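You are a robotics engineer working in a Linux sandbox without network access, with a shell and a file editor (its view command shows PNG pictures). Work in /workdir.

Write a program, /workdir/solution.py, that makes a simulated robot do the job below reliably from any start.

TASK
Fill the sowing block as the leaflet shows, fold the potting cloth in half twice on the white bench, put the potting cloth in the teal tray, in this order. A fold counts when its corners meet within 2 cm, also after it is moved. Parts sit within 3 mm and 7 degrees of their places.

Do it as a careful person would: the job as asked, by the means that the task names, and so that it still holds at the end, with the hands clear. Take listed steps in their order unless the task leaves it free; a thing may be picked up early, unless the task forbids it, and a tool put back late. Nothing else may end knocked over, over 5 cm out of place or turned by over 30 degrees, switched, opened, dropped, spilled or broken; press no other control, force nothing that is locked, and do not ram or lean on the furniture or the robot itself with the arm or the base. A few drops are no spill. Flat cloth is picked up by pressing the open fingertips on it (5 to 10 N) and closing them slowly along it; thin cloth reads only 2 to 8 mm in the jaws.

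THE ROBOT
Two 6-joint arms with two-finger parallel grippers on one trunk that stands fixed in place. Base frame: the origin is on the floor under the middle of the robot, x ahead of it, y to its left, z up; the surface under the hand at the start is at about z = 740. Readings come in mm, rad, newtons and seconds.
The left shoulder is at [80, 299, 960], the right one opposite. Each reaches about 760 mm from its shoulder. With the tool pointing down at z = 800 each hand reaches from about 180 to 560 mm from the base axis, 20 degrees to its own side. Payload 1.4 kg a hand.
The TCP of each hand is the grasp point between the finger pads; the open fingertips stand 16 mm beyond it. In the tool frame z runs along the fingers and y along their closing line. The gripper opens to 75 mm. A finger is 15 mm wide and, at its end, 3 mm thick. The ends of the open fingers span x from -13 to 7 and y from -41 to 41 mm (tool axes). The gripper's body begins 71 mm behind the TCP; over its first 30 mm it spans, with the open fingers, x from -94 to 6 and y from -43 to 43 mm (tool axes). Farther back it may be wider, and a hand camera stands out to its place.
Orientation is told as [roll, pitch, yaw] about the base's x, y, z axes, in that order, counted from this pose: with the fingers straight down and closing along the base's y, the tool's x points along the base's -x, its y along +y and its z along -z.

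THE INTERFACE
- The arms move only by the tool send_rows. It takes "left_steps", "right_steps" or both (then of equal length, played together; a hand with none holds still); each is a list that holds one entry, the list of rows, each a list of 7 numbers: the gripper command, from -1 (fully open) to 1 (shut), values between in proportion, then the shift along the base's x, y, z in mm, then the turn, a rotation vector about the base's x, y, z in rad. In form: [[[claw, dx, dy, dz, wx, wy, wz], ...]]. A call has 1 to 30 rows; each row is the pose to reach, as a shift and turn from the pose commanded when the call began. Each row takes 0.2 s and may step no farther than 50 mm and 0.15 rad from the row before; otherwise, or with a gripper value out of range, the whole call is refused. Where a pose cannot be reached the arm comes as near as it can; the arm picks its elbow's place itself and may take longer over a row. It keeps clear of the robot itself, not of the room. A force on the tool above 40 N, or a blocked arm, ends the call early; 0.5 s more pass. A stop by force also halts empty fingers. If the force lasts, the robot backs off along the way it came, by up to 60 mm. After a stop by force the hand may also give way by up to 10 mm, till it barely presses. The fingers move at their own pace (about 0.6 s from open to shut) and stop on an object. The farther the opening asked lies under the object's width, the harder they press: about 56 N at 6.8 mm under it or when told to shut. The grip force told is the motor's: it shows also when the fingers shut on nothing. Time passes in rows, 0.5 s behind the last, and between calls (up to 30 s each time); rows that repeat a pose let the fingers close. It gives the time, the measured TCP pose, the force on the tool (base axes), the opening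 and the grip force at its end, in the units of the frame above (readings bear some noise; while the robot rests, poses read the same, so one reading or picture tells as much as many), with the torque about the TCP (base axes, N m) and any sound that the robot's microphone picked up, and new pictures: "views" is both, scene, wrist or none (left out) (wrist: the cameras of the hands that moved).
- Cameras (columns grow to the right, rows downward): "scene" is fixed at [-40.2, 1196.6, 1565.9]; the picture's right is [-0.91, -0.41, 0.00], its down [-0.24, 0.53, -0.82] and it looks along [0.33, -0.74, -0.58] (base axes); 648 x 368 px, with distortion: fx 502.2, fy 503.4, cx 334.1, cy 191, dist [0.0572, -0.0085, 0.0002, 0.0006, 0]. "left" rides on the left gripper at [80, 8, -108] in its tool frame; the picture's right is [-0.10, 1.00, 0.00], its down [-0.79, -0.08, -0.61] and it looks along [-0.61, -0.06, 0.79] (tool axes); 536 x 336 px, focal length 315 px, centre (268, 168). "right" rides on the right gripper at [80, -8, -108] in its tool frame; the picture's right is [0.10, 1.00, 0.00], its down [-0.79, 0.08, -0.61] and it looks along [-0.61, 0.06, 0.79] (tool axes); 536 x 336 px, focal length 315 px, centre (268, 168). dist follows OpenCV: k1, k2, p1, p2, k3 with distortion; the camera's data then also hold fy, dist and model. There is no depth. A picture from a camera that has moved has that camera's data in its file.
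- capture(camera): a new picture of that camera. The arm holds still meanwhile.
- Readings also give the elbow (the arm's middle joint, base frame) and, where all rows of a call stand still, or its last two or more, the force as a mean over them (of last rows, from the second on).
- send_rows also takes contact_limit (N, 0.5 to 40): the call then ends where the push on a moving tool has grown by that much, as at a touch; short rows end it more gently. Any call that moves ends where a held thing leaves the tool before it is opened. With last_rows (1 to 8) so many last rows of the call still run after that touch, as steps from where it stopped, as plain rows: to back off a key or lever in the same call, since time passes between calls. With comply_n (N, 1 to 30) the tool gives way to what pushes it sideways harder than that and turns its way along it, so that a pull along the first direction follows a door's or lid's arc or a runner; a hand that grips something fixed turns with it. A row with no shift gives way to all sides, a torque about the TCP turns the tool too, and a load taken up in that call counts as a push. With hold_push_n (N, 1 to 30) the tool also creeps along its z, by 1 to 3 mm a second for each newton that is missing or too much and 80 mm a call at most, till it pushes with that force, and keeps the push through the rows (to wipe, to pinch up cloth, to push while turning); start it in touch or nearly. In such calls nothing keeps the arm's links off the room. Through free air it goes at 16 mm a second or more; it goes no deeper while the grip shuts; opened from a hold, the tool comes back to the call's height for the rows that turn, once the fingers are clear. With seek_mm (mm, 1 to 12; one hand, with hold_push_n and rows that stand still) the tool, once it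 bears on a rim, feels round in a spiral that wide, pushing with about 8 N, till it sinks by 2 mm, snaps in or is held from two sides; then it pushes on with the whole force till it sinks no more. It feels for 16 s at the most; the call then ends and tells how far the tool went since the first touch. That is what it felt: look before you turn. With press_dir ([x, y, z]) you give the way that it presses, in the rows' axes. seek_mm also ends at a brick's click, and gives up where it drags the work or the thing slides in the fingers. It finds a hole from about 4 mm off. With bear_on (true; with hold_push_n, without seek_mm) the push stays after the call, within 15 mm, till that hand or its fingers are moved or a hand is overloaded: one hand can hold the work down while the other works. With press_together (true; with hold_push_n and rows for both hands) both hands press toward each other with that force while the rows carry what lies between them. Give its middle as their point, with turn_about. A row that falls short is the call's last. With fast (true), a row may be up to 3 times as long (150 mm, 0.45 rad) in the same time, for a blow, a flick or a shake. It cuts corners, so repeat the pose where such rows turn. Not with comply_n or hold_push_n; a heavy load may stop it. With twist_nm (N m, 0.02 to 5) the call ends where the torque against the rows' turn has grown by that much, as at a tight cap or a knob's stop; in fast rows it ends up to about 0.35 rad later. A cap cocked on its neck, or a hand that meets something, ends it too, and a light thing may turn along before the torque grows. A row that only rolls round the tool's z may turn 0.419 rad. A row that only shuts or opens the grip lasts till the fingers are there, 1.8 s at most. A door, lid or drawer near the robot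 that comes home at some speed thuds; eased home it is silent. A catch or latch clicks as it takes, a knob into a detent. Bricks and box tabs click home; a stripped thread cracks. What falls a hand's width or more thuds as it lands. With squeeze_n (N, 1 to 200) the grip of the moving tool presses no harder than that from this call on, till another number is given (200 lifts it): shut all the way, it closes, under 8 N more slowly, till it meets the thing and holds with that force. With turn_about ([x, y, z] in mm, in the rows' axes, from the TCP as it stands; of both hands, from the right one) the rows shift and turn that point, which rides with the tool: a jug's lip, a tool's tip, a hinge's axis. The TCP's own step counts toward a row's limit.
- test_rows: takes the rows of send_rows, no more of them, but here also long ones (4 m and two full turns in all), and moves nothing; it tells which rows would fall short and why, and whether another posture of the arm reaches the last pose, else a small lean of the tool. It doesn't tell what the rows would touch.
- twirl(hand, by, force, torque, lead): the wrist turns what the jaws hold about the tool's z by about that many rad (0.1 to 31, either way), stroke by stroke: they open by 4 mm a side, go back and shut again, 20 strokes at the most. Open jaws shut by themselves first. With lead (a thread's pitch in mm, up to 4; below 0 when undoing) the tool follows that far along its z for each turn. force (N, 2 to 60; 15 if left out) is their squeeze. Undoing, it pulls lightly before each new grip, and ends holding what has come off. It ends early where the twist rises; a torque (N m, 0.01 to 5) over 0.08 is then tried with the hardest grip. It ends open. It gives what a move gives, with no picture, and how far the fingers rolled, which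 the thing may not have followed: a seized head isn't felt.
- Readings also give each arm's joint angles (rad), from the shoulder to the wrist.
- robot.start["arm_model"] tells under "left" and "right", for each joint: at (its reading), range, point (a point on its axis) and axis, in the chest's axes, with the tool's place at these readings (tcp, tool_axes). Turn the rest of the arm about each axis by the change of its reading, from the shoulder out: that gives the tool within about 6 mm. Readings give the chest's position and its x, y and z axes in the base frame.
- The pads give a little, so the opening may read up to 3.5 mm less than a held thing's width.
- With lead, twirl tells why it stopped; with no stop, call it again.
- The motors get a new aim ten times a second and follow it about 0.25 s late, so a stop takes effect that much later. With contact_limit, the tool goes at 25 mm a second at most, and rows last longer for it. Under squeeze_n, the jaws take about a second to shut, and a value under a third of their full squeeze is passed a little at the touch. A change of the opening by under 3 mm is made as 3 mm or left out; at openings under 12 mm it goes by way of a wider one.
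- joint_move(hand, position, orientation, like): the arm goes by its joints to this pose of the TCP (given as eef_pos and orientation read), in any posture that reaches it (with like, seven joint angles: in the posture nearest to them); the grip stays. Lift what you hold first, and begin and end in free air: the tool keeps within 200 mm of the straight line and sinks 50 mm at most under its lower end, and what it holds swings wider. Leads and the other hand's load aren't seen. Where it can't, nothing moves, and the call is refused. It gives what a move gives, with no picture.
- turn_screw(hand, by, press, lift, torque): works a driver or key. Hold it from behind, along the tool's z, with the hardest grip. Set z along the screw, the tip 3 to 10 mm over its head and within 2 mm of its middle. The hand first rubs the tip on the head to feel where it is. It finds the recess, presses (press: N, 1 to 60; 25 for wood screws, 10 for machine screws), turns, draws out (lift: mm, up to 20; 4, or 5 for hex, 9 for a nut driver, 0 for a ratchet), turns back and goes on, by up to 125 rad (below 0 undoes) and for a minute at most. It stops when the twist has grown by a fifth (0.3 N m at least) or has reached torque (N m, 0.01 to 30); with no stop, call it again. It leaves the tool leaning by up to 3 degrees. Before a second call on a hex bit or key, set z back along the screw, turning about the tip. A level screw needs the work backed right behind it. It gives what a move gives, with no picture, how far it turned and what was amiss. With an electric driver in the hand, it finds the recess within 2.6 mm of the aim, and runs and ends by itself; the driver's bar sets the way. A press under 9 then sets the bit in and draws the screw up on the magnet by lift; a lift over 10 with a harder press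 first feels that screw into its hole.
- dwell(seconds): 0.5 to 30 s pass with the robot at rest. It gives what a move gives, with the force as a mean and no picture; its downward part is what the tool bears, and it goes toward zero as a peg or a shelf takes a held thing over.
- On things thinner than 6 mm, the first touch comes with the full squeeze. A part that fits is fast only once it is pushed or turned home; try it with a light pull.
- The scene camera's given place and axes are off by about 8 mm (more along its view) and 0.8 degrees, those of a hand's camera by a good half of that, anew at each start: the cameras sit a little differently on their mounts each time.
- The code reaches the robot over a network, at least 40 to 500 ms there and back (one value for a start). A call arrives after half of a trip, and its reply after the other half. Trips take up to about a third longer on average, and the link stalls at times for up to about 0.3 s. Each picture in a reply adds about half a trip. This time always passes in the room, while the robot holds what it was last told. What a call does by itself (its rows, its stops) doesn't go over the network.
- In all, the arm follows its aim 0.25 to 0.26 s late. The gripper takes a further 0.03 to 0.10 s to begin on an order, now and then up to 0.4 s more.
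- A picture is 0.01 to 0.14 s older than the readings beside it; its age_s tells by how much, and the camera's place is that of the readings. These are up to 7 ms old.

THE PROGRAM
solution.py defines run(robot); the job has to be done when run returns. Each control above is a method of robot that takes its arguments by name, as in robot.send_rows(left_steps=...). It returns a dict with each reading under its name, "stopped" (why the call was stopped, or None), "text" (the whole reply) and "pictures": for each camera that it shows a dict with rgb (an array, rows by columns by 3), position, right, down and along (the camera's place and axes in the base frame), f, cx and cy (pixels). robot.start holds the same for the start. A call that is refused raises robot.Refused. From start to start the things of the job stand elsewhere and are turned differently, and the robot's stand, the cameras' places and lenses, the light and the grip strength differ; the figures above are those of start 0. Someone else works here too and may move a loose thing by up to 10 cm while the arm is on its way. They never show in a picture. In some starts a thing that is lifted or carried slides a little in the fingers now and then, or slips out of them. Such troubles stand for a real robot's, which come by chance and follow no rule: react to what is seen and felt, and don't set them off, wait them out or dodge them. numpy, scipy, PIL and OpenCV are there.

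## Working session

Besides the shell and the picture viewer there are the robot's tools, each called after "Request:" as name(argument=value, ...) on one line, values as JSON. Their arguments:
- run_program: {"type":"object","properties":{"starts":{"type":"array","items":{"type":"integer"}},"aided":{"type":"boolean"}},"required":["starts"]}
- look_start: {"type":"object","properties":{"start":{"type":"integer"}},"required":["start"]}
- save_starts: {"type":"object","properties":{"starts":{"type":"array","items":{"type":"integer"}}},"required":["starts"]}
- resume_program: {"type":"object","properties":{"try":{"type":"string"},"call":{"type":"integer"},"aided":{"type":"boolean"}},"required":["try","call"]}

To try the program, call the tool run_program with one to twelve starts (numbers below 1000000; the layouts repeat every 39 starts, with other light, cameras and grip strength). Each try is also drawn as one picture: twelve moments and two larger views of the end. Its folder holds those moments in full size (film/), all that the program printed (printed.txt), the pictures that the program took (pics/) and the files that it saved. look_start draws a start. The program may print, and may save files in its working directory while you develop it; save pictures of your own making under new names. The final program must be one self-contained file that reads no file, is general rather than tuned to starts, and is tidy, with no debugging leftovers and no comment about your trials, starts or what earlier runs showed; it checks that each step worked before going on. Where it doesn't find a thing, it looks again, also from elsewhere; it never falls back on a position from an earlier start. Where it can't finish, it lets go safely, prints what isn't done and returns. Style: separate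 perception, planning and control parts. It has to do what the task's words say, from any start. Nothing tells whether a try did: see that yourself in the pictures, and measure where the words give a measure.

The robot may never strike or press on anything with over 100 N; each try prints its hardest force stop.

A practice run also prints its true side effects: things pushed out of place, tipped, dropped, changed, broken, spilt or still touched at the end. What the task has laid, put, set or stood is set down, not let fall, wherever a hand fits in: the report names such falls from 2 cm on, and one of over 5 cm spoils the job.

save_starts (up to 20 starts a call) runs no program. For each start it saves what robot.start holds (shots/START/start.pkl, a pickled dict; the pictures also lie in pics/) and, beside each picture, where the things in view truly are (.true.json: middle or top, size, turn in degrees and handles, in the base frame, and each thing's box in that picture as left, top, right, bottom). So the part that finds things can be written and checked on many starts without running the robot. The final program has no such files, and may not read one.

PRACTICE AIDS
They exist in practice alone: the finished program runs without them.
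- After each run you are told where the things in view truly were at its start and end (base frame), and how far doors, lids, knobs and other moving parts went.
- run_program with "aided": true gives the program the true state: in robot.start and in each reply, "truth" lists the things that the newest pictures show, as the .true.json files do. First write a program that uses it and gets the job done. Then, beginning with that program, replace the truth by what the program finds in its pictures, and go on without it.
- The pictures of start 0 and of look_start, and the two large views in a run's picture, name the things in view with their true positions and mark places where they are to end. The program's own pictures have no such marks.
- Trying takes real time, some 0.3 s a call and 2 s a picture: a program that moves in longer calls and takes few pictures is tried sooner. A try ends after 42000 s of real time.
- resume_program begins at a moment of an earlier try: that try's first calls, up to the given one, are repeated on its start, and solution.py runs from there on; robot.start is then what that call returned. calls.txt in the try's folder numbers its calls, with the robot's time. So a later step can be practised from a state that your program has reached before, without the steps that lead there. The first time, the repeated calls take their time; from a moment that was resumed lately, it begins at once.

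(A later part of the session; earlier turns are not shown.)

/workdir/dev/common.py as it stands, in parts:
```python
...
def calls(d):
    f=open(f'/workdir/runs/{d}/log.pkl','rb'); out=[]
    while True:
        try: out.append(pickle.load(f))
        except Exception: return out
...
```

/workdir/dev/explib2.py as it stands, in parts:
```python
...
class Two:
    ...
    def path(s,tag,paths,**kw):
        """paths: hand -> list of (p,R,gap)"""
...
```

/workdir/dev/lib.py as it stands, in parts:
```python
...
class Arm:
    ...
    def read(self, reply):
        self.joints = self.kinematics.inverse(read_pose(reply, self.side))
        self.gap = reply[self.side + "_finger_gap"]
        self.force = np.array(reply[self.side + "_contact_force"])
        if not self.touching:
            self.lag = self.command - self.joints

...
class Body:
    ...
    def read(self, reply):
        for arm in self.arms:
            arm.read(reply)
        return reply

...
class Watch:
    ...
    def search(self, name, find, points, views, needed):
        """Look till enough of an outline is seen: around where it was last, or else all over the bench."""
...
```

```bash
cd /workdir/dev; cat > /tmp/b2.py <<'E'
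import glob,re,numpy as np,os
from common import calls
from scipy.spatial.transform import Rotation as R
np.set_printoptions(precision=1,suppress=True,linewidth=150)
for f in sorted(glob.glob('/workdir/runs/*/log.txt')):
    t=open(f).read().splitlines(); hits=[i for i,l in enumerate(t) if 'slid?' in l]
    run=f.split('/')[3]
    if not hits or not os.path.exists(f[:-3]+'pkl'): 
        for i in hits:
            if 'SLID' in t[i]: print(run,'nolog',t[i-1][-10:],t[i][:90])
        continue
    L=calls(run)
    for i in hits:
        n=int(t[i].split()[0][1:]); j=max(k for k in range(i) if '] take' in t[k]) if any('] take' in x for x in t[:i]) else None
        if j is None: continue
        name=re.search(r'take ([a-z ]+) \[',t[j])[1]; n0=int(t[j].split()[0][1:])
        o=[]
        for c in range(n0+10,n+1):
            if L[c][0]=='capture':
                r=L[c][2]; p=r['pictures']['left']; A=np.array([p['right'],p['down'],p['along']])
                for x in r.get('truth',[]):
                    if x['name']==name: o.append(A@(np.array(x['centre'])-p['position']))
        print(run,name,t[i-1][-10:],re.sub(' +',' ',t[i]),'true',o[-1]-o[0] if o else None)
E
PYTHONPATH=.:$PYTHONPATH python3 /tmp/b2.py | cut -c1-200; grep -n "def look_for_parts" -B48 -A32 ../src/70_survey.py
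```

```text
021_start23 nolog  0.66 22.0 [261 398s]   slid? [-0.63  0.72  0.02 -0.24 -2.55  0.19] 0.88 SLID
021_start4 nolog  0.52 22.9 [1338 3252s]   slid? [-3.43 -0.1   5.91  0.01 -5.91 -0.01] 0.79 SLID
068_start17 nolog  0.52 24.9 [398 677s]   slid? [-0.53 -0.53  4.56 -0.22  4.64  0.14] 0.75 SLID
068_start8 nolog  0.53 24.6 [436 717s]   slid? [-0.32 -0.71  8.92 -0.18  5.    0.12] 0.76 SLID
084_start41 nolog  0.65 22.6 [341 737s]   slid? [-0.14  0.07  2.14 -0.09  3.83  0.03] 0.91 SLID
084_start41 nolog  0.55 24.5 [404 856s]   slid? [-1.26 -0.47  6.29 -0.23  5.31  0.12] 0.79 SLID
084_start41 nolog  0.55 24.5 [434 914s]   slid? [ 0.87  0.59 -6.84 -0.01 -5.7   0.01] 0.87 SLID
084_start41 nolog  0.53 24.5 [632 1304s]   slid? [ 0.82  0.12 -0.28  0.03 -0.88 -0.01] 0.79 SLID
084_start41 nolog  0.51 24.5 [826 1684s]   slid? [-0.57 -0.52  6.75  0.03  5.54 -0.01] 0.73 SLID
084_start41 nolog  0.53 24.5 [836 1704s]   slid? [ 1.91  0.34 -7.63  0.03 -4.47 -0.02] 0.9 SLID
084_start66 nolog  0.57 23.1 [969 1892s]   slid? [-0.93 -0.01  1.8  -0.03  0.76  0.  ] 0.78 SLID
084_start66 nolog  0.63 23.1 [1018 1985s]   slid? [ 0.18  0.33  0.2  -0.19  0.65  0.02] 0.83 SLID
084_start66 nolog  0.62 23.1 [1482 2841s]   slid? [-0.89  0.12  1.8  -0.13  0.87  0.01] 0.83 SLID
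084_start70 nolog  0.56 24.5 [376 548s]   slid? [-3.47 -0.18  1.01  0.05 -4.44 -0.03] 0.81 SLID
095_start41 blue seed tube  0.64 23.0 [108 319s] slid? [ 5.03 0.16 -3.85 0.11 19.13 -0.09] 0.58  true [0. 0. 0.]
095_start41 blue seed tube  0.73 23.0 [112 326s] slid? [ 4.2 0.02 -2.78 -0.14 18.88 0.11] 0.64  true [ 5.1  3.  -0.4]
095_start41 blue seed tube  0.64 23.0 [116 334s] slid? [ 5. -0.19 -4.18 -0.05 20.41 0.04] 0.56  true [ 1.7 -0.8 -0. ]
095_start41 yellow seed tube  0.67 23.0 [142 383s] slid? [ 6.08 0.28 -10.14 -0.02 19.96 0.02] 0.53  true [-6.   4.3 -1.8]
095_start41 red seed tube  0.74 23.2 [171 440s] slid? [-0.86 -0.05 6.77 0.05 9.57 -0.04] 0.63  true [0. 0. 0.]
095_start41 red seed tube  0.68 23.2 [175 448s] slid? [ 3.94 0.39 -5.21 0.04 15.31 -0.03] 0.93 SLID true [ 2.6 -1.  -5.5]
095_start41 red seed tube  0.56 23.2 [179 457s] slid? [-0.8 -0.28 1.29 -0.08 0.21 0.08] 0.56  true [-3.9 -9.  -3.6]
095_start41 red seed tube  0.43 23.1 [187 474s] slid? [-4.71 -0.38 14.54 0.09 0.38 -0.09] 0.57  true [-5.8 -9.1 -2.9]
095_start41 red seed tube  0.66 23.1 [191 481s] slid? [-0.34 -0.22 0.85 -0.1 -0.37 0.1 ] 0.64  true [-0.8 -6.2 -4.2]
095_start41 red seed tube  0.38 23.1 [195 490s] slid? [-0.1 -0.15 0.67 -0.06 -0.13 0.06] 0.34  true [-3.1 -8.9 -3.2]
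095_start41 red seed tube  0.41 23.1 [202 508s] slid? [-2.9 -0.42 12.21 0.04 4.07 -0.04] 0.44  true [-6.  -8.9 -2.7]
095_start41 red seed tube  0.57 23.1 [206 515s] slid? [ 0.88 0. 0.33 -0.05 4.26 0.05] 0.52  true [ 5.  -2.8 -3.4]
095_start41 red seed tube  0.56 23.1 [210 524s] slid? [-3. -0.54 12.15 0.05 -1.44 -0.05] 0.56  true [ 1.9 -6.1 -8.9]
095_start41 red seed tube  0.41 23.1 [221 545s] slid? [-3.91 -0.43 13.62 0.04 0.28 -0.04] 0.47  true [ 4.4 -5.4 -5.4]
095_start41 red seed tube  0.66 23.1 [225 552s] slid? [ 0.2 -0.34 0.32 -0.04 0.07 0.04] 0.64  true [-1.9 -6.  -3.8]
095_start41 red seed tube  0.48 23.1 [229 561s] slid? [-0.23 -0.56 1.1 0.04 -0.09 -0.04] 0.48  true [-3.4 -8.8 -4.1]
095_start41 red seed tube  0.53 23.1 [237 580s] slid? [ 0.1 -0.58 2.03 0.02 5.35 -0.02] 0.5  true [-5.8 -9.4 -2.3]
095_start41 red seed tube  0.57 23.1 [241 587s] slid? [ 0.77 -0.11 1.45 -0.08 4.01 0.09] 0.5  true [ 2.1 -3.5 -4.9]
095_start41 red seed tube  0.56 23.1 [245 597s] slid? [-2.51 -0.54 11.69 0.05 -0.48 -0.05] 0.5  true [ 2.3 -6.  -9.3]
095_start41 purple seed tube  0.65 23.3 [268 641s] slid? [ 2.58 0.5 -2.94 0.03 19.8 -0.02] 0.49  true [0. 0. 0.]
095_start41 purple seed tube ] 0.7 23.4 [272 648s] slid? [ 2.77 0.39 -2.41 -0.05 19.24 0.04] 0.56  true [ 3.4  2.9 -0.2]
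095_start41 green seed tube  0.66 23.1 [300 700s] slid? [ 3.37 0.43 -2.7 -0.06 18.71 0.05] 0.6  true [ 8.8  4.1 -0.5]
095_start41 green seed tube  0.63 23.1 [304 709s] slid? [11.27 0.14 -1.45 -0.11 24.82 0.1 ] 0.6  true [ 9.   1.1 -0.2]
095_start41 soil tamper  0.68 21.7 [355 804s] slid? [-1.3 -0.45 1.68 0.09 -1.09 -0.03] 0.69  true [0. 0. 0.]
095_start41 seedling dibber  0.55 22.6 [516 1227s] slid? [ 1.02 -0.2 -4.24 0. 4.37 0.07] 0.73  true [-8.4  5.   5.6]
095_start41 seedling dibber  0.69 22.9 [539 1274s] slid? [-1.95 -0.25 1.67 0.1 -0.3 0.13] 0.73  true [ 5.9 -2.  -0.5]
095_start41 dropper bottle  0.69 27.5 [570 1334s] slid? [ 1.02 0.15 -0.25 -0.03 4.68 0.01] 0.7  true [-0.4  1.6  1. ]
095_start41 dropper bottle  0.67 27.5 [574 1343s] slid? [ 1.58 0.08 -1.61 0.12 4.18 -0.06] 0.7  true [ 1.   2.3 -0.4]
095_start41 dropper bottle  0.68 27.5 [582 1358s] slid? [ 0.85 0.01 0.95 -0.13 4.74 0.07] 0.62  true [2.4 2.5 1. ]
095_start41 dropper bottle  0.69 27.5 [590 1376s] slid? [ 1.1 -0.02 0.66 0.01 2.98 -0.01] 0.69  true [-3.7  1.7  1.6]
095_start41 leaf brush  0.55 24.6 [618 1430s] slid? [-2.1 -0.52 6.52 -0.08 4.21 0.04] 0.81 SLID true [8.7 2.8 1.1]
095_start41 leaf brush  0.56 24.5 [633 1461s] slid? [ 1.86 0.52 -7.06 -0.03 -4.51 0.01] 0.83 SLID true [1.  0.7 5.1]
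095_start41 leaf brush  0.58 24.5 [637 1470s] slid? [ 2.56 -0.13 4.07 -0.04 10.01 0.02] 0.61  true [5.1 3.8 4. ]
095_start66 blue seed tube  0.75 23.1 [90 201s] slid? [ 0.98 0.31 -0.8 -0.06 0.16 0.02] 0.75  true [0. 0. 0.]
095_start66 yellow seed tube  0.71 23.1 [118 246s] slid? [ 5.6 -0.04 -4.54 0.14 31.64 -0.08] 0.57  true [0. 0. 0.]
095_start66 red seed tube  0.71 23.5 [152 302s] slid? [ 0.89 -0.02 -0.36 0.05 0.28 -0.01] 0.72  true [-0.6 -0.8 -0.7]
095_start66 red seed tube  0.64 23.5 [156 311s] slid? [ 1.35 -0.14 -1.66 0.26 0.02 -0.05] 0.65  true [-1.4 -0.2  0.1]
095_start66 purple seed tube  0.74 23.5 [186 358s] slid? [ 1.33 0.27 -2.72 0.04 -0.58 -0.01] 0.75  true [ 2.1 -3.3 -1.6]
095_start66 green seed tube  0.65 23.1 [211 400s] slid? [ 0.54 0.25 -0.95 0.02 0.14 -0.01] 0.67  true [-3.2 -2.8 -2.2]
095_start66 soil tamper  0.74 21.8 [273 498s] slid? [-0.55 0.03 -0.24 0.03 -0.79 -0.01] 0.79  true [-4.9  2.1  1.1]
095_start66 seedling dibber  0.74 22.4 [300 542s] slid? [-0.85 0.26 -0.82 0.05 -4.86 -0.03] 0.6  true [-1.3 -1.3 -1. ]
095_start66 dropper bottle  0.74 27.9 [324 584s] slid? [ 0.38 0.22 -2.31 -0.04 0.58 0.02] 0.74  true [0. 0. 0.]
095_start66 dropper bottle  0.66 27.9 [329 591s] slid? [ 0.79 0.32 -2.9 0.01 0.79 -0.01] 0.66  true [-3.5 -1.8  3.1]
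095_start66 leaf brush  0.64 24.5 [364 649s] slid? [-4.68 -0.24 2.62 0.06 -5.64 -0.03] 0.82  true [ 0.2 -1.  -1.8]
095_start68 soil tamper  0.73 21.6 [273 446s] slid? [ 0.16 -0.42 -0.78 0.33 -1.18 -0.27] 0.83  true [0. 0. 0.]
095_start68 soil tamper  0.71 21.6 [281 462s] slid? [ 0.11 -0.29 -0.79 0.17 -2.17 -0.13] 0.82  true [ 0.9 -1.5 -1.1]
095_start68 seedling dibber  0.69 22.3 [313 509s] slid? [-6.62 -0.61 2.91 0.16 -9.25 -0.12] 0.5  true [ 0.  -1.3 -0.3]
095_start68 dropper bottle  0.74 27.8 [341 551s] slid? [ 0.35 0.11 -1.08 -0.23 1.76 0.2 ] 0.76  true [-0.4 -0.5 -2.1]
095_start68 leaf brush  0.59 24.5 [367 590s] slid? [ 0.54 -0.08 -0.76 0.04 -1.27 -0.03] 0.76  true [ 1.7 -0.1 -0.1]
095_start73 dropper bottle  0.74 27.5 [323 521s] slid? [-0.01 -0.04 -1.11 0.02 -0.3 -0. ] 0.75  true [0. 0. 0.]
095_start73 leaf brush  0.74 24.6 [355 572s] slid? [-0.39 -0.13 0.47 -0.03 0.2 0. ] 0.77  true [-1.7  0.5  0.2]
095_start73 leaf brush  0.67 24.6 [359 581s] slid? [-2.72 0.4 -1.37 0.04 -4.78 -0. ] 0.94 SLID true [-1.1  0.6 -0.3]
095_start74 yellow seed tube ] 0.7 23.3 [129 264s] slid? [-0.15 0.33 8.2 0. 16.08 -0. ] 0.63  true [-2.7 -0.6  1.9]
095_start74 yellow seed tube ] 0.7 23.3 [133 272s] slid? [-0.63 0.09 1.7 0. 0.28 -0. ] 0.68  true [ 0.6 -0.4  0. ]
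095_start74 red seed tube  0.68 23.1 [164 321s] slid? [ 0.44 0.13 0.57 -0.01 0.28 0.01] 0.7  true [ 4.7 -1.6 -2.3]
095_start74 green seed tube  0.74 23.1 [219 406s] slid? [ 4.34 -0.31 3.13 0.03 16.44 -0.02] 0.74  true [0. 0. 0.]
095_start74 green seed tube  0.71 23.1 [227 419s] slid? [ 0.03 -0.32 5.34 -0.03 9.01 0.03] 0.69  true [-4.6  1.9  0.8]
095_start74 soil tamper ] 0.7 21.6 [283 507s] slid? [-0.49 -0.77 0.49 0.24 -0.62 -0.11] 0.67  true [ 3.  -1.6  1.4]
095_start74 soil tamper ] 0.7 21.6 [287 515s] slid? [-0.08 -0.63 -0. 0.14 -0.52 -0.06] 0.72  true [ 2.1 -0.7 -0.6]
095_start74 dropper bottle  0.74 27.9 [339 596s] slid? [ 0.54 -0.01 -1.29 0.01 -0.46 -0. ] 0.68  true [0. 0. 0.]
095_start75 yellow seed tube  0.64 23.4 [137 292s] slid? [-1.04 -0.12 1.09 -0.04 0.85 0.01] 0.74  true [0. 0. 0.]
095_start75 red seed tube  0.56 23.3 [175 350s] slid? [ 0.28 -0.14 -1.42 0.15 0.28 -0.04] 0.56  true [-1.5 -0.8  0.5]
095_start75 soil tamper ] 0.7 21.6 [318 591s] slid? [ 0.33 -0.35 0.36 0.31 -0.4 -0.02] 0.7  true [0. 0. 0.]
095_start75 soil tamper  0.73 21.6 [326 604s] slid? [ 0.61 -0.04 0.01 0.13 -0.46 -0.01] 0.74  true [-0.   0.3 -0.4]
095_start75 leaf brush  0.62 24.8 [408 736s] slid? [ 0.01 -0.26 -0.04 0.01 0.19 -0. ] 0.65  true [ 5.3 -0.8  0.4]
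095_start76 red seed tube  0.73 23.0 [133 257s] slid? [ 0.04 0.06 -0.79 -0.05 -0.48 0.03] 0.75  true [0. 0. 0.]
095_start76 dropper bottle  0.74 27.7 [308 526s] slid? [-0.16 0.06 -1.68 -0.17 0.2 0.06] 0.77  true [0. 0. 0.]
095_start76 leaf brush  0.68 24.5 [340 580s] slid? [ 0.06 -0.26 0.11 0.05 0.02 -0.02] 0.64  true [2.7 0.1 1.3]
095_start76 leaf brush  0.74 24.5 [344 587s] slid? [-3.28 -0.03 0.34 0.05 -5.04 -0.02] 0.84  true [ 2.3 -0.2 -1.3]
095_start77 yellow seed tube  0.58 23.0 [119 256s] slid? [ 0.42 0.36 0.32 -0.11 1.43 0.14] 0.69  true [0. 0. 0.]
095_start77 yellow seed tube  0.65 23.0 [123 262s] slid? [ 1.69 0.6 -0.66 -0.05 3.79 0.06] 0.67  true [1.7 0.  4.7]
095_start77 yellow seed tube  0.74 23.0 [127 271s] slid? [ 1.53 0.3 -0.06 -0.15 4.86 0.2 ] 0.88  true [ 1.2 -1.1  2.8]
095_start77 purple seed tube  0.72 23.1 [180 363s] slid? [ 2.18 -0.27 -2.29 0.02 19.93 -0.02] 0.54  true [0. 0. 0.]
095_start77 purple seed tube  0.73 23.1 [184 369s] slid? [ 3.63 0.26 -4.22 -0.06 19.39 0.06] 0.61  true [ 0.1 -0.9 -1.4]
095_start77 purple seed tube  0.59 23.2 [188 376s] slid? [ 3.35 -0.15 -5.01 -0.09 20.44 0.1 ] 0.66  true [-2.9 -1.4 -0.7]
095_start77 green seed tube  0.73 23.2 [209 413s] slid? [ 3.19 -0.63 -5.01 0.02 20.19 -0.02] 0.6  true [0. 0. 0.]
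095_start77 soil tamper  0.74 21.6 [274 516s] slid? [-1.11 0.33 0.85 -0.12 -3.78 0.1 ] 0.86  true [-0.1 -0.1  2.5]
095_start77 seedling dibber  0.73 22.8 [306 570s] slid? [-1.02 -0.34 1.13 -0.04 -0.03 0.02] 0.75  true [-0.2  1.   1.9]
095_start77 dropper bottle ] 0.7 27.9 [329 611s] slid? [ 0.74 -0.15 -0.38 -0.14 4.69 0.07] 0.69  true [0. 0. 0.]
095_start77 leaf brush  0.53 24.5 [367 684s] slid? [-4.48 -0.75 2.18 0.14 -5.46 -0.09] 0.84 SLID true [-2.8  0.4  2.9]
095_start82 blue seed tube ] 0.6 22.9 [77 174s] slid? [ 5.16 -0.04 -3.53 -0.08 29.82 0.07] 0.59  true [-0.5 -3.7 -4.5]
095_start82 yellow seed tube ] 0.6 23.2 [100 215s] slid? [ 4.77 0.03 -2.06 0.03 29.32 -0.03] 0.55  true [0. 0. 0.]
095_start82 red seed tube  0.68 23.1 [130 274s] slid? [ 3.44 -0.33 -3.12 0.05 19.55 -0.04] 0.59  true [0. 0. 0.]
095_start82 red seed tube  0.61 22.9 [138 292s] slid? [ 9.3 -0.43 2.45 -0.03 20.84 0.03] 0.65  true [-25.2  -5.8  -6.3]
095_start82 purple seed tube  0.46 23.1 [163 338s] slid? [ 4.38 -0.59 -2.28 -0.03 28.82 0.02] 0.61  true [0. 0. 0.]
095_start82 green seed tube  0.68 22.9 [196 394s] slid? [-0.51 0.41 -1.46 -0.08 -0.59 0.03] 0.68  true [-16.7  -1.8  -4.4]
095_start82 green seed tube  0.72 22.9 [199 400s] slid? [ 5.49 0.21 -7.76 -0.07 25.49 0.05] 0.54  true [-18.4  -3.5  -7.6]
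095_start82 soil tamper  0.74 21.6 [252 488s] slid? [ 0.08 0.36 -1.43 -0.1 -3.67 0.08] 0.82  true [16.7  4.6  1.5]
095_start82 soil tamper  0.65 21.6 [256 497s] slid? [ 0.58 0. -1.72 0.06 0.41 -0.05] 0.69  true [ -5.3  -6.4 -19.3]
095_start82 seedling dibber  0.73 22.5 [282 541s] slid? [-0.92 0.23 -0.98 -0.18 -4.43 0.09] 0.73  true [14.1  3.1 -2.2]
095_start82 dropper bottle  0.65 27.9 [307 585s] slid? [ 2.78 0.11 -4.7 -0.34 10.31 0.35] 0.74  true [0. 0. 0.]
095_start82 dropper bottle  0.74 27.9 [311 591s] slid? [ 0.26 0. -0.66 -0.02 0.92 0.02] 0.81  true [1.6 6.1 0.5]
095_start82 dropper bottle  0.61 27.9 [315 600s] slid? [-0.5 -0.03 -0.13 -0.08 2.03 0.08] 0.68  true [-10.9  -1.3 -10.3]
095_start82 leaf brush  0.62 24.4 [337 638s] slid? [-0.81 -0.16 -0.99 0.04 -0.68 -0.03] 0.67  true [0. 0. 0.]
095_start82 leaf brush  0.72 24.4 [341 645s] slid? [-0.9 -0.11 -0.82 -0.08 -1.06 0.05] 0.75  true [11.5  2.9  0.8]
095_start82 leaf brush  0.58 24.4 [345 654s] slid? [-4.01 -0.55 1.22 0.06 -4.72 -0.04] 0.93 SLID true [ -7.6  -4.7 -11.7]
095_start84 yellow seed tube  0.72 23.0 [108 223s] slid? [ 3.31 0.07 -13.01 -0.09 -15. -0.01] 0.43  true [ 7.6 -3.1 -3.2]
095_start84 green seed tube  0.73 23.4 [192 363s] slid? [ 0.83 0.18 -1.86 0.02 0.04 -0.01] 0.75  true [ 7.7  0.5 -1.5]
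095_start84 green seed tube ] 0.7 23.4 [196 372s] slid? [ 0.85 0.36 -1.11 -0.08 0.68 0.03] 0.73  true [ 4.9  1.4 -1.2]
095_start84 dust blower  0.73 34.2 [222 416s] slid? [ 0.29 0.5 -1.12 -0.68 -0.33 0.05] 0.73  true [ 7.1 -1.6 -4.2]
095_start84 soil tamper  0.73 21.8 [251 462s] slid? [ 0.01 0.42 -0.92 -0.14 -1.45 0.04] 0.8  true [ 2.5  0.8 -1.6]
095_start84 dropper bottle  0.73 27.9 [308 553s] slid? [ 0.29 0.05 0.8 -0.04 4.47 0.01] 0.73  true [0. 0. 0.]
095_start84 dropper bottle  0.74 27.9 [316 566s] slid? [ 0.95 0.01 -2.12 0.02 0.85 -0. ] 0.77  true [ 0.1 -2.7 -1.7]
095_start84 leaf brush ] 0.7 24.6 [337 604s] slid? [-2.62 -0.47 10.75 -0.16 15.23 0.04] 0.7  true [0. 0. 0.]
095_start84 leaf brush  0.56 24.6 [341 612s] slid? [-19.25 0.3 -18.16 0.02 -29.39 0. ] 0.52  true [ 4.2  0.7 -0.7]
095_start84 leaf brush  0.59 24.6 [345 621s] slid? [-18.47 0.6 -18.92 0.1 -30.35 0.02] 0.71  true [1.2 0.8 0.8]
095_start85 yellow seed tube  0.75 23.2 [176 321s] slid? [-0.24 0.05 0.3 0.07 0.67 -0.04] 0.76  true [-3.6 -0.4 -1.1]
095_start85 red seed tube  0.64 23.2 [204 359s] slid? [ 1.74 0.36 -2.83 -0.1 -0.54 0.04] 0.68  true [ 3.4  1.4 -0.6]
095_start85 red seed tube  0.68 23.2 [208 366s] slid? [ 1.12 0.36 -0.77 -0.12 0.73 0.06] 0.71  true [ 0.5 -0.9 -1.4]
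095_start85 green seed tube  0.72 23.4 [265 446s] slid? [ 3.41 0.05 -3.38 -0.09 19.51 0.09] 0.66  true [0.6 2.9 1.2]
095_start85 dropper bottle  0.67 27.8 [389 610s] slid? [ 1.73 -0.07 -3.27 0.04 5.25 -0.03] 0.71  true [0. 0. 0.]
095_start85 leaf brush  0.62 24.6 [426 662s] slid? [ 5.08 -0.28 5.28 -0.04 15.03 0.02] 0.78  true [-3.1  0.7  0.2]
095_start88 blue seed tube  0.68 23.2 [106 282s] slid? [ 1.18 -0.52 2.32 -0.06 8.16 0.05] 0.76  true [0. 0. 0.]
095_start88 blue seed tube  0.71 23.2 [115 298s] slid? [ 1.03 -0.59 2.84 -0.08 8.71 0.08] 0.84  true [-0.8 -2.6 -2. ]
095_start88 red seed tube  0.65 22.4 [172 400s] slid? [ 2.84 -0.1 -1.7 -0.12 4.8 0.13] 0.75  true [0. 0. 0.]
095_start88 red seed tube  0.73 22.4 [176 406s] slid? [ 2.69 0.07 -1.98 -0.06 4.03 0.06] 0.81  true [ 0.3 -0.3  0.8]
095_start88 green seed tube  0.55 23.2 [240 523s] slid? [ 1.32 -0.51 0.9 -0.06 8.03 0.05] 0.78 SLID true [ 0.2 -2.4 -0.2]
095_start88 green seed tube  0.62 23.2 [249 540s] slid? [ 1.1 0.65 -5.39 -0.02 -0.67 0.02] 0.62  true [-1.8 -2.1 -0.8]
095_start88 green seed tube  0.59 23.2 [253 546s] slid? [ 0.73 0.03 -1.49 0.01 -0.63 -0.02] 0.73  true [-1.6 -0.2  0.5]
095_start88 soil tamper  0.72 21.7 [316 659s] slid? [-0.25 -0.01 0.2 0.2 -3.36 -0.11] 0.89  true [-2.  -1.2  0.3]
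095_start88 seedling dibber  0.69 22.8 [338 700s] slid? [-1.56 -0.65 1.06 0.06 0.87 -0.04] 0.73  true [0. 0. 0.]
095_start88 dropper bottle  0.61 27.7 [371 758s] slid? [-0.12 0. -1.89 0.05 1.05 -0.03] 0.69  true [0. 0. 0.]
095_start88 leaf brush  0.69 24.7 [411 826s] slid? [-1.27 -0.4 -0.64 0.08 0.25 -0.04] 0.69  true [-0.5 -0.1 -0.3]
095_start88 leaf brush  0.56 24.7 [415 834s] slid? [ 2.68 -0.35 -2.57 -0.04 3.92 0.02] 0.7  true [-1.3  0.3  0.8]
100_start157 leaf brush  0.38 25.0 [357 653s] slid? [ 1.51 -0.4 -1.35 0.09 1.1 -0.03] 0.44  true [1.1 1.1 1.8]
100_start162 leaf brush ] 0.4 24.7 [360 606s] slid? [-0.81 -0.14 0.37 0.01 0.24 -0. ] 0.4  true [2.8 1.6 0.4]
119_start315 dust blower  0.42 33.2 [264 518s] slid? [ 0.78 0.07 -6.28 -0.13 -9.66 0.03] 0.31  true [-8.5  3.   1.1]
119_start315 dust blower  0.38 33.2 [267 524s] slid? [ 4.88 0.66 -9.77 -0.14 -9.82 0.04] 0.4  true [-9.8  0.6 -1.8]
119_start324 yellow seed tube  0.43 23.0 [119 245s] slid? [ 3.39 -0.49 -5.31 0.05 5.03 -0.05] 0.58  true [0. 0. 0.]
119_start324 purple seed tube ] 0.7 22.3 [224 417s] slid? [ 0.75 -0.03 -2.47 0.07 -0.08 -0.08] 0.77  true [-5.9  0.7 -2.7]
119_start324 purple seed tube  0.67 22.3 [228 425s] slid? [ 1.75 -0.06 -5.09 -0.02 4.77 0.02] 0.69  true [-3.3 -6.7 -7.5]
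120_start338 leaf brush  0.43 25.0 [357 537s] slid? [-4.62 -0.29 1.99 0.09 -5.5 -0.05] 0.91 SLID true [-1.  -1.8 -0.3]
129_start355 soil tamper ] 0.7 21.0 [297 450s] slid? [ 2.82 -0.41 -4.21 0.2 3.65 -0.21] 0.75  true [12.4 -3.5 -8.5]
129_start355 soil tamper  0.66 21.0 [305 461s] slid? [ 0.37 0.03 -0.52 0.04 0.87 -0.04] 0.7  true [ -0.8  -3.5 -17.6]
129_start355 soil tamper  0.56 21.0 [311 475s] slid? [ 1.47 0.2 -2.13 0.07 5.58 -0.07] 0.7  true [  7.6  -4.1 -12.6]
129_start355 soil tamper ] 0.6 21.0 [319 485s] slid? [ 1.49 0.14 -2.26 -0. 0.21 0. ] 0.6  true [ -1.   -2.8 -18.3]
130_start377 seedling dibber ] 0.4 22.5 [285 426s] slid? [ -4.48 0.67 1.25 -0.18 -20.42 0.08] 0.46  true [0. 0. 0.]
130_start377 seedling dibber  0.41 22.5 [289 430s] slid? [ -4.01 0.67 0.47 -0.35 -19.43 0.17] 0.48  true [-0.9 -0.8  0.6]
139_start416 seedling dibber  0.43 22.6 [294 492s] slid? [-1.31 -0.2 -1.24 -0.14 -3.9 0.09] 0.51  true [0. 0. 0.]
140_start440 leaf brush  0.46 24.4 [359 580s] slid? [-4.02 -0.19 1.14 0.11 -5.14 -0.05] 0.76 SLID true [-1.7  0.9 -0.6]
140_start441 soil tamper  0.46 21.6 [248 396s] slid? [ -8.58 0.24 3.69 0. -10.51 -0. ] 0.48  true [0. 0. 0.]
140_start441 soil tamper ] 0.4 21.6 [252 401s] slid? [-10.4 0.62 -1.53 0.23 -19.82 -0.09] 0.44  true [-1.1  1.  -0.6]
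140_start443 green seed tube  0.47 23.4 [212 437s] slid? [-8.29 -0.68 -2.86 -0.04 9.75 0.01] 0.59  true [-4.8  1.5  0.7]
140_start445 leaf brush  0.46 25.0 [373 604s] slid? [-27.34 -0.82 -17.18 0.03 -29.48 0.01] 0.4  true [2.5 2.1 1.3]
141_start432 leaf brush  0.47 24.8 [374 561s] slid? [ 2.6 -0.42 7.71 -0.04 14.59 0.03] 0.85 SLID true [-18.2   4.1   0.6]
141_start433 dropper bottle  0.46 28.1 [319 504s] slid? [ 1.05 0.11 -1.62 -0.17 5.49 0.16] 0.7 SLID true [-10.3  -1.3 -10. ]
141_start436 seedling dibber  0.36 22.8 [320 494s] slid? [-3.48 0.43 0.71 -0.53 -9.94 0.26] 0.69 SLID true [0. 0. 0.]
94-                    note(self.look_from(arm, joints))
95-            self.park(arm)
96-        self.sightings=sightings  # DEV
97-        for view in views:
98-            view.place()
99-        return [view for view in views if view.rig is self.left.rig]
100-
101-    def obstacles(self, *without):
102-        places = {**self.places, **{part: seat_of(self.block, part) for part in self.seated}}
103-        return Obstacles(self.block, {part: pose for part, pose in places.items() if part not in without})
104-
105-    def usable(self, view, part=None, before=None, block=None):
106-        """The pixels that neither the load nor another known part covers; with before, only parts nearer than that count."""
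107-        eye = view.camera[:3, 3]
108-        reach = np.inf if before is None else np.linalg.norm(before - eye)
109-        places = {**self.places, **{other: seat_of(self.block if block is None else block, other) for other in self.seated}}
110-        hulls = [other.hull(pose) for other, pose in places.items() if other is not part and np.linalg.norm(pose[:3, 3] - eye) < reach]
111-        return view.free_of(hulls + [apply(view.tool, hull) for hull in view.load])
112-
113-    def find_part(self, part, views, fallen, known):
114-        """The likeliest fit and its rating for a part that stands on the bench or, if fallen, stands or lies anywhere.
115-
116-        It is likelier where it was last known, and less likely lying or where a close look has not borne it out.
117-        """
118-        def credit(found):
119-            fit, rating = found
120-            last, refuted = ([np.linalg.norm(apply(pose, 40 * UP) - apply(fit.pose, 40 * UP)) < 12 for pose in poses]
121-                             for poses in ([known[part]] if part in known else [], self.refuted[part]))
122-            return rating + 0.1 * (sum(last) - 1.5 * sum(refuted) - (fit.pose[2, 2] < 0.7))
123-
124-        spots = grid_of(np.arange(165, 800, 5), np.arange(-120, 680, 5), [BENCH])
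125-        on_block = Block.distance(apply(np.linalg.inv(self.block), spots + 10 * UP)) < 0
126-        spots[on_block, 2] = Block.TOP
127-        sights = [(view, self.usable(view, part)) for view in views]
128-        count = 10 if "milky" in part.materials else 4
129-        fits = search_part(sights, part, pose_of(spots if fallen else spots[~on_block]), spread_of([5, 5, 0.5], 0.5 * DEG), count)
130-        if fallen and max(fits, key=credit)[1] < 0.6:
131-            poses = np.concatenate([pose_of(spots[k % 2::2], about(2, k * np.pi / 12)) @ part.lying() for k in range(24)])
132-            fits += search_part(sights[-6:], part, poses, spread_of([5, 5, 2], 5 * DEG), count)
133-        found = max(fits, key=credit)
134-        say('found',part.name,found[0].pose[:3,3],found[0].pose[:3,2],[(round(r,2),*f.pose[:2,3].round().tolist(),round(f.pose[2,2])) for f,r in sorted(fits,key=credit)[-2:-4:-1]],round(found[1],2))  # DEV
135-        return found
136-
137-    def look_over(self, points, count, taken=()):
138-        arm = self.left
139-        postures = self.lookouts[arm].covering(points, arm.gap if arm.load else 0.0, count, [view.joints for view in taken], arm.load)
140-        return [self.look_from(arm, joints) for joints in shortest_tour(arm.joints, postures)]
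141-
142:    def look_for_parts(self, views=(), fallen=False, held=None):
143-        """Look the bench over till all loose parts are found, closer and from other sides where one is in doubt."""
144-        known, self.places, views = self.places, {}, list(views)
145-        area = grid_of(np.arange(170, 720, 30), np.arange(40, 620, 30), [BENCH + 40])
146-        views += self.look_over(area, 5, views)
147-        for needed in (0.56, 0.52, 0.47, 0.42):
148-            doubts = []
149-            for part in sorted(PARTS, key=lambda part: "milky" in part.materials):
150-                if part not in [*self.seated, *self.places, held]:
151-                    fit, rating = self.find_part(part, views, fallen or needed < 0.5, known)
152-                    if rating > needed:
153-                        self.places[part] = fit.pose
154-                    else:
155-                        doubts.append(part.hull(fit.pose))
156-            if not doubts:
157-                return
158-            views += self.look_over(area * [1, 1.25, 1] - [0, 130, 0], 3, views) + self.look_over(np.concatenate(doubts), 2, views)
159-
160-    def refind_block(self, view):
161-        """The best fit of the block near where it was. The parts in it hide its holes, but show where these are."""
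162-        def usable_at(pose):
163-            return self.usable(view, block=pose_of([0, 0, 0]) if pose is None else pose)
164-
165-        yaws = heading(self.block[:3, 0]) + np.arange(-45, 46, 3) * DEG
166-        guesses = (self.block, levelled(find_block(view, usable_at, self.block[:2, 3], 140, yaws).pose),
167-                   search_by_parts(view, self.seated, self.block, 140))
168-        fits = [fit_block(view, usable_at(guess), guess, [3, 3, 1], 0.5 * DEG, (4, 3, 2, 1.5)) for guess in guesses]
169-        return max(fits, key=lambda fit: fit.support * min(fit.count / 150, 1) + seat_scores(view, self.seated, fit.pose[None])[0] / 8)
170-
171-    def look_for_block(self):
172-        """Find the block again; a new place must show in two pictures. Gives the pictures."""
173-        views, places = [], [self.block]
174-        for count in range(7):
```

```bash
cd /workdir; grep -n "def takes" -B26 -A26 src/44_grasps.py | cut -d- -f2- ; sed -n '/search teal/,$p' runs/141_start437/log.txt | cut -c1-170 | sed 's/np.float64//g' | head -50
```

```text
        self.rig, self.obstacles, self.part, self.shunned = rig, obstacles, part, shunned
        self.seat = seat_of(obstacles.block, part)

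    def ways(self, place, height=None, slants=SLANTS):
        ways = accesses(self.rig, self.obstacles, self.part, place, height or self.part.grip, slants, place is self.seat)
        for way, tool in itertools.product(ways, self.shunned):
            way.merit -= 2 * (np.abs(way.poses[0] - tool) < [0.4, 0.4, 0.4, 15]).all()
        return sorted(ways, key=lambda way: -way.merit)

    def goals(self, aside_from=None):
        """Places with their ways, nearest to the job's end first; only spots on the bench when it is to go aside from a point."""
        spots = free_spots(self.obstacles, self.rig, [] if aside_from is None else [aside_from])
        seats, stands = self.ways(self.seat), []
        if aside_from is None:
            yield self.seat, seats
        for spot in spots:
            ways = self.ways(spot)
            if onward(ways, seats):
                stands += ways
                yield spot, ways
        for spot, yaw in itertools.product(spots[:2], np.arange(4) * np.pi / 2):
            place = spot @ pose_of([0, 0, 0], about(2, yaw)) @ self.part.lying()
            ways = self.ways(place)
            if onward(ways, sorted(stands, key=lambda way: -way.merit)):
                yield place, ways

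158:    def takes(self, place, aside_from=None):
        """Ways to take the part from its place, best first."""
        sources = self.ways(place)
        for _, targets in self.goals(aside_from) if sources else ():
            yield from onward(sources, targets)[:12]

    def puts(self, held, aside_from=None):
        """Places to put the held part, and ways there, best first."""
        axis = held[:3, 2]
        for place, _ in self.goals(aside_from):
            for way in self.ways(place, -held[:3, 3] @ axis, [np.arctan2(-axis[0], -axis[2])])[:12]:
                if slack_of(self.rig, placing(way.poses, held, place))[1]:
                    yield place, way
[424 656s]   search teal tray (array([ 540.75, -359.45,   96.24]), (1.0), (1.3))
[434 672s]   search potting cloth (array([497.73,  -0.28,   0.22]), (0.95), (2.8))
[434 672s] SHOT start 434 322,165,2 323,-159,1 666,-164,1 665,160,1 top 3 g 0.0 0.0
[434 672s] RESULT O start 0 at 498 0 0 | -175,166 -175,-158 168,-164 168,160
[434 672s] OFFS O -1 0 0 -2 -2 | 2 1 1 1 -2 | 0 -8 - -19 1 | -2 1 1 1 1
[434 672s] drape 0.1 [308, -38, 1, 13, 13, 13, 13, 0, 4, 7, 7, 20, 20]
[442 692s]   unmoved 0 31
[443 694s]    settle [ 1.75  0.01 -0.31] [0.12 0.02 0.14]
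[444 695s]    settle [-0.62  0.31 -2.17] [0.14 0.4  0.06]
[444 695s]    settle [-0.3  -0.7   1.75] [ 0.33 -0.1   0.26]
[449 705s]   pinch [2.5, 2.5]
[465 741s]   search potting cloth (array([380.18, -41.6 ,   0.89]), (1.0), (3.0))
[466 741s] SHOT fold 465 460,128,1 461,-196,1 462,-201,3 458,122,3 top 18 g 24.4 0.0
[466 741s] RESULT S fold 7 at 380 -42 1 | 82,168 78,-156 79,-161 80,162
[466 741s] OFFS S -3 -2 7 -1 -2 | 6 3 -2 -2 -2 | -1 -7 -7 -1 8 | 4 0 -2 -1 0
[466 741s] flip inf False
[466 741s] slide 1 0.3 [496. -69.  91.] [495. -64.  89. -19. -99. -33.  -0.  35.]
[470 756s]   unmoved 0 14
[471 758s]    settle [1.18 0.95 0.01] [ 0.08 -0.06  0.13]
[472 759s]    settle [-0.66 -0.19 -0.56] [-0.06  0.15  0.02]
[476 771s]   short [ 0.34  4.4  -0.  ]
[488 792s]   search potting cloth (array([500.66, -64.22,  86.38]), (0.95), (4.6))
[488 792s] SHOT slid 488 335,28,1 657,7,1 662,9,3 340,26,3 top 17 g 24.4 0.0
[488 792s] RESULT S slid 6 at 501 -64 86 | 82,171 81,-152 83,-156 80,166
[488 792s] OFFS S -2 -4 5 0 -4 | 6 3 -1 -2 - | -1 -18 -19 -1 6 | 4 2 -1 -1 -2
[488 792s] flip 0.3 [338, 26, -4, -81, 0, 0, 31, -1, -2, 29, 2, -24, 33, 0, 0, 18, -3, -9, 19, 0, -26, 20]
[496 812s]   unmoved 1 38
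[497 814s]    settle [-0.81 -0.18 -0.34] [-0.12  0.28  0.02]
[497 814s]    settle [0.01 0.14 0.8 ] [ 0.04 -0.03 -0.03]
[501 818s]   bite 3.1 0.7
[503 821s]    settle [0.67 1.19 0.18] [ 0.3  -0.34 -0.1 ]
[504 822s]    settle [1.28 0.56 0.27] [ 0.2  -0.32  0.02]
[505 823s]    settle [-0.54 -0.91  1.1 ] [-0.21  0.1  -0.27]
[506 824s]    settle [ 0.25 -1.21  1.19] [-0.26 -0.24 -0.25]
[507 826s]    settle [-0.16 -0.78  0.91] [-0.13 -0.16 -0.25]
[507 826s]    settle [ 0.31 -0.28 -1.01] [0.09 0.07 0.23]
[511 830s]   bite -12.1 -0.1
[513 833s]    settle [-0.44  0.78 -0.54] [ 0.11 -0.09 -0.08]
[513 833s]    settle [ 0.87  0.36 -0.13] [ 0.21 -0.2  -0.13]
[517 838s]   bite -4.5 0.0
[519 841s]    settle [-1.94 -0.5  -1.02] [ 0.22  0.7  -0.01]
[520 842s]    settle [ 0.4   0.49 -1.28] [0.63 0.18 0.28]
[520 842s]    settle [-0.41 -0.33 -0.69] [-0.34  0.1  -0.14]
[524 846s]   bite 0.0 -0.9
[524 846s] SHOT press 524 337,25,0 657,7,1 662,9,3 341,24,1 top 17 g 45.4 44.5
[525 850s]   pinch [2.7, 8.8]
[527 853s] SHOT pinched 527 332,15,18 647,15,1 628,48,1 398,14,7 top 39 g 2.3 8.7
[533 861s]   far end [ 6. -0. -3.  0. -1. -7. 24. 26. 26. 26.  0.  1.  2.  5. 10.]
[533 861s] end [474.5  21.9   1.8] [  1. -24.  32.  -2. -23.  20.]
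[533 861s] SHOT in 533 293,-97,13 479,11,1 461,44,1 342,18,98 top 122 g 2.3 8.5
```

```bash
cd /workdir; cat src/78_fold.py | grep -v "^$"
```

```text
class Folding:
    """Folds the cloth twice and takes it to the tray."""
    HOLDING, STAGGER = 0.7, 15.0
    def __init__(self, workplace):
        self.workplace, self.body, self.watch = workplace, workplace.body, Watch(workplace)
        self.arms, self.rigs = self.body.arms, [arm.rig for arm in self.body.arms]
        self.cloth, self.holders, self.hauls = None, [], 0
    def find(self, outline=None, frame=None):
        """See where the cloth is now, which is expected in a new frame if one is given. A new shape may not have come about."""
        before = (self.cloth.outline, self.cloth.frame if outline or frame is None else frame)
        self.cloth = self.watch.find_cloth(*[(outline, frame)] * bool(outline), before)
    def hover(self, courses, gaps):
        """Bring the hands above the cloth, one after the other, and down to the second pose of their courses."""
        for arm in self.arms:
            if len(courses) > 1 or arm not in courses:
                self.workplace.park(arm)
        for (arm, course), gap in zip(courses.items(), gaps):
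            self.body.travel(arm, arm.rig.joints_for(course[0]), gap)
        if not self.body.follow_all({arm: course[1:2] for arm, course in courses.items()}, 20, rest=1):
            raise Setback("the hands do not get down to the cloth")
        if not self.watch.unmoved(courses, self.cloth):
            raise Setback("the cloth is not where it was")
    def carry(self, courses, step, **options):
        """Move the hands that have gripped the cloth, and check that they still have it."""
        self.holders = list(courses)
        done = self.body.follow_all(courses, step, **options)
        if min(arm.gap for arm in courses) < self.HOLDING:
            raise Setback("the cloth is not in the fingers")
        if not done and not self.body.follow_all({arm: course[-1:] for arm, course in courses.items()}, step / 2, **options):
            raise Setback("the hands are stopped on their way")
    def let_go(self, gap=25.0):
        arms, self.holders = self.holders, []
        self.body.play({arm: arm.wanted[None] for arm in arms}, dict.fromkeys(arms, gap), rest=1, touching=True)
        self.body.follow_all({arm: leaving(arm.goal) for arm in arms}, 12)
    def back_off(self):
        """Lower and let go whatever the hands still have of the cloth, and raise them."""
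        if self.holders:
            drop = min(apply(arm.goal, Hand.TIP * UP)[2] for arm in self.holders) - Tray.RIM - 5
            self.body.follow_all({arm: [shifted(arm.goal, -max(drop, 0) * UP)] for arm in self.holders}, 12, touching=True)
            self.let_go()
        self.body.follow_all({arm: [shifted(arm.goal, max(CARRY_HEIGHT + 15 - arm.goal[2, 3], 0) * UP)] for arm in self.arms}, 15)
    def persist(self, step, complaint):
        """Repeat a step, which is told the number of the attempt, till it tells that it is done."""
        for attempt in range(11):
            try:
                if step(attempt):
                    return
            except Setback as setback:
                say('SETBACK',setback); SHOT('setback')  # DEV
                self.back_off()
                self.find()
        raise Failure(complaint)
    def check_corners(self):
        if self.cloth.stagger > self.STAGGER:
            raise Failure("the corners of the cloth do not meet")
    def slide(self, goal, leeway):
        """Take the cloth toward a place and yaw, as far as an arm can, and see where it has got to."""
        slide, strain = best_slide(self.watch.site, self.rigs, self.cloth, goal, leeway)
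        say('slide',self.rigs.index(slide.rig),round(strain,1),np.round(goal/np.array([1,1,DEG])),np.round(np.delete(slide.values,[3,4])/[1,1,DEG,1,1,DEG,DEG,DEG]))  # DEV
        if strain > 2.5:
            raise Failure("no hand can shift the cloth")
        arm = self.arms[self.rigs.index(slide.rig)]
        ends = slide.tools(slide.values, np.array([0.0, 1.0]))
        tools = slide.tools(slide.values, np.linspace(0, 1, len(poses_between(*ends, 7, 0.06)) + 1))
        self.hover({arm: shifted(tools[0], np.outer([110, 45], UP))}, [Hand.OPEN])
        press = Press.onto(self.body, {arm: tools[0]}, slide.force)
        press.slide(arm, tools)
        press.ease()
        self.back_off()
        self.find(frame=slide.frames(slide.values, np.array([slide.FOLLOWED]))[0])
        SHOT('slid')  # DEV
    def worth_sliding(self, strain, goal, leeway):
        """Whether the cloth should go to a better place, rather than be worked on with this strain."""
        off = goal - place_of(self.cloth.frame)
        return strain > 2.5 or (np.abs([*off[:2], wrap(off[2])]) > leeway).any()
    def draw_clear(self):
        """Slide a cloth that touches the tray a little away from it. If the tray comes along, the hem is caught, and is not forced."""
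        tray, place = self.watch.tray.frame[:3, 3], place_of(self.cloth.frame)
        self.slide(place + 35 * unit((place - tray) * [1, 1, 0]), [8, 8, 4 * DEG])
        self.watch.find_tray()
        if self.watch.touches_tray(self.cloth) and np.linalg.norm(self.watch.tray.frame[:3, 3] - tray) > 8:
            raise Failure("the cloth is caught at the tray")
    def drape(self, drape):
        def courses(stations):
            return dict(zip(self.arms, drape.tools(drape.values, stations)))
        self.hover(courses(drape.STATIONS[:2]), [drape.GAP] * 2)
        Press.onto(self.body, {arm: course[0] for arm, course in courses(drape.STATIONS[2:3]).items()}, drape.FORCE).pinch_up()
        lift = drape.between(2, (12,))
        self.carry(courses(lift[:1]), 8, touching=True, rest=1)
        self.carry(courses(np.r_[lift[1:], drape.between(3, (22,))]), 45)
        self.carry(courses(drape.between(4, (3, 3, 4, 12, 3))), 45)
        self.let_go()
    def fold_once(self):
        def step(attempt):
            drape = Drape(self.watch.site, self.rigs, self.cloth)
            strain = drape.plan()
            say('drape',round(strain,1),np.round(drape.values/np.r_[1,1,[DEG]*11]).astype(int).tolist())  # DEV
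            if attempt < 2 and self.watch.touches_tray(self.cloth):
                self.draw_clear()
            elif strain > 1 + min(0.2 * attempt, 1) or abs(place_of(self.cloth.frame)[2]) > 13 * DEG:
                self.slide(drape.best_place(), [15, 50, 8 * DEG])
            else:
                self.drape(drape)
                self.find(Cloth.STRIP, drape.strip)
                SHOT('fold')  # DEV
            return self.cloth.outline is Cloth.STRIP
        self.cloth = self.watch.survey()
        SHOT('start')  # DEV
        self.persist(step, "the open cloth does not get folded")
        self.check_corners()
    def pinch_end(self, flip):
        """Take hold of the strip's end. A bite that is a little off raises the upper layer, so it is measured and mended first."""
        for tries_left in reversed(range(10)):
            press = Press.onto(self.body, {arm: flip.tools(flip.values, hand)[flip.ON] for hand, arm in enumerate(self.arms)}, flip.FORCE)
            miss = np.nan_to_num(self.watch.bite(self.arms[0], flip.near) - flip.BITE)
            say('  bite',*miss.round(1))  # DEV
            if (np.abs(miss) < flip.BITE_LEEWAY * (1 - 0.04 * tries_left)).all() or not tries_left:
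                break
            press.ease()
            flip.shift_bite(-0.7 * miss)
        SHOT('press')  # DEV
        press.pinch({arm: partial(flip.closing, hand) for hand, arm in enumerate(self.arms)})
    def flip(self, flip):
        def courses(first, last):
            return {arm: flip.tools(flip.values, hand)[first:last + 1] for hand, arm in enumerate(self.arms)}
        self.hover(courses(flip.ABOVE, flip.NEAR), [pinch.gap for pinch in flip.PINCHES])
        self.pinch_end(flip)
        self.carry(courses(flip.RAISED, flip.RAISED), 20, touching=True, rest=1)
        SHOT('pinched')  # DEV
        self.carry(courses(flip.RISING, flip.HANGING), 20, rest=1)
        for station in (flip.OVER, flip.DOWN):
            self.carry(courses(station, station), 12, rest=1)
            flip.plan_end(self.watch.far_end(flip.ends(flip.values)[1]))
            say('end',np.round(place_of(flip.far)/[1,1,DEG],1),np.round(flip.values[[10,11,12,19,20,21]]/DEG)); SHOT('in')  # DEV
        self.carry(courses(flip.DOWN, flip.LAID), 15, rest=1)
        SHOT('laid')  # DEV
        self.holders = []
        self.body.follow_all(courses(flip.OPENED, flip.OPENED), 6, dict.fromkeys(self.arms, flip.OPENING), touching=True, rest=1)
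        self.body.follow_all(courses(flip.STROKED, flip.STROKED), 8, touching=True, rest=1)
        press = Press(self.body, {arm: course[0] for arm, course in courses(flip.PRESSED, flip.PRESSED).items()}, flip.FORCE)
        SHOT('under')  # DEV
        press.ease()
        self.body.follow_all(courses(flip.CLEAR, flip.CLEAR), 15)
    def fold_again(self):
        def step(attempt):
            flip = Flip(self.watch.site, self.rigs, self.cloth)
            strain = flip.plan() if abs(wrap(place_of(self.cloth.frame)[2] - goal[2])) < 20 * DEG else np.inf
            say('flip',round(strain,1),strain<99 and np.round(flip.values/np.r_[1,1,DEG,1,[DEG]*18]).astype(int).tolist())  # DEV
            if strain > 0.8 + 0.15 * attempt and self.worth_sliding(strain, goal, leeway):
                self.slide(goal, leeway)
            else:
                self.flip(flip)
                self.find(Cloth.PACKET, flip.packet)
                SHOT('fold')  # DEV
            return self.cloth.outline is Cloth.PACKET
        goal, leeway = Flip(self.watch.site, self.rigs, self.cloth).best_place(), [12, 12, 5 * DEG]
        self.persist(step, "the cloth does not get folded a second time")
        self.check_corners()
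    def haul(self, haul):
        arm, tools = self.workplace.right, haul.tools(haul.values)
        self.hover({arm: tools[:haul.ON]}, [haul.GAP])
        on, shut = tools[[haul.ON, haul.SHUT]]
        self.body.follow(arm, [shifted(on, 5 * UP)], 10, rest=1)
        self.body.settle(arm, shifted(on, 5 * UP), Hand.TIP * UP, 1.5, 2)
        self.body.follow(arm, [on], 5, touching=True)
        closing = nudged(on, np.outer(np.linspace(0.1, 1, 10), twist_between(on, shut)))
        SHOT('beak')  # DEV
        self.body.play({arm: arm.rig.joints_for(closing)}, {arm: 0.0}, rest=4, touching=True, squeeze_n=5)
        self.holders, self.hauls = [arm], self.hauls + 1
        if self.body.grip(arm, 0.0) < haul.THINNEST:
            raise Setback("the fold is not in the fingers")
        SHOT('gripped')  # DEV
        self.carry({arm: tools[haul.RAISED:haul.OVER]}, 12)
        self.carry({arm: tools[haul.OVER:]}, 12)
        SHOT('in')  # DEV
        self.let_go(haul.OPENING)
    def pat(self):
        arm, pat = self.workplace.right, Pat(self.watch.site, self.rigs[1], self.cloth)
        if pat.plan() < 2:
            tools = pat.tools(pat.values)
            self.hover({arm: tools}, [pat.GAP])
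            Press.onto(self.body, {arm: tools[-1]}, pat.FORCE).ease()
            self.back_off()
        SHOT('patted')  # DEV
    def put_away(self):
        def step(attempt):
            if self.watch.in_tray(self.cloth):
                self.pat()
                return True
            haul = Haul(self.watch.site, self.rigs[1], self.cloth, self.hauls)
            strain = haul.plan()
            say('haul',round(strain,1),np.round(haul.values/np.r_[1,1,DEG,1,[DEG]*5]).astype(int).tolist())  # DEV
            goal, leeway = Haul(self.watch.site, self.rigs[1], self.cloth).best_place(), [20, 20, 6 * DEG]
            if strain > 1 + min(0.25 * attempt, 1) and self.worth_sliding(strain, goal, leeway):
                self.slide(goal, leeway)
            else:
                self.haul(haul)
                self.find(frame=haul.ends(haul.values)[1])
                SHOT('tray')  # DEV
            return False
        self.persist(step, "the cloth does not get into the tray")
```

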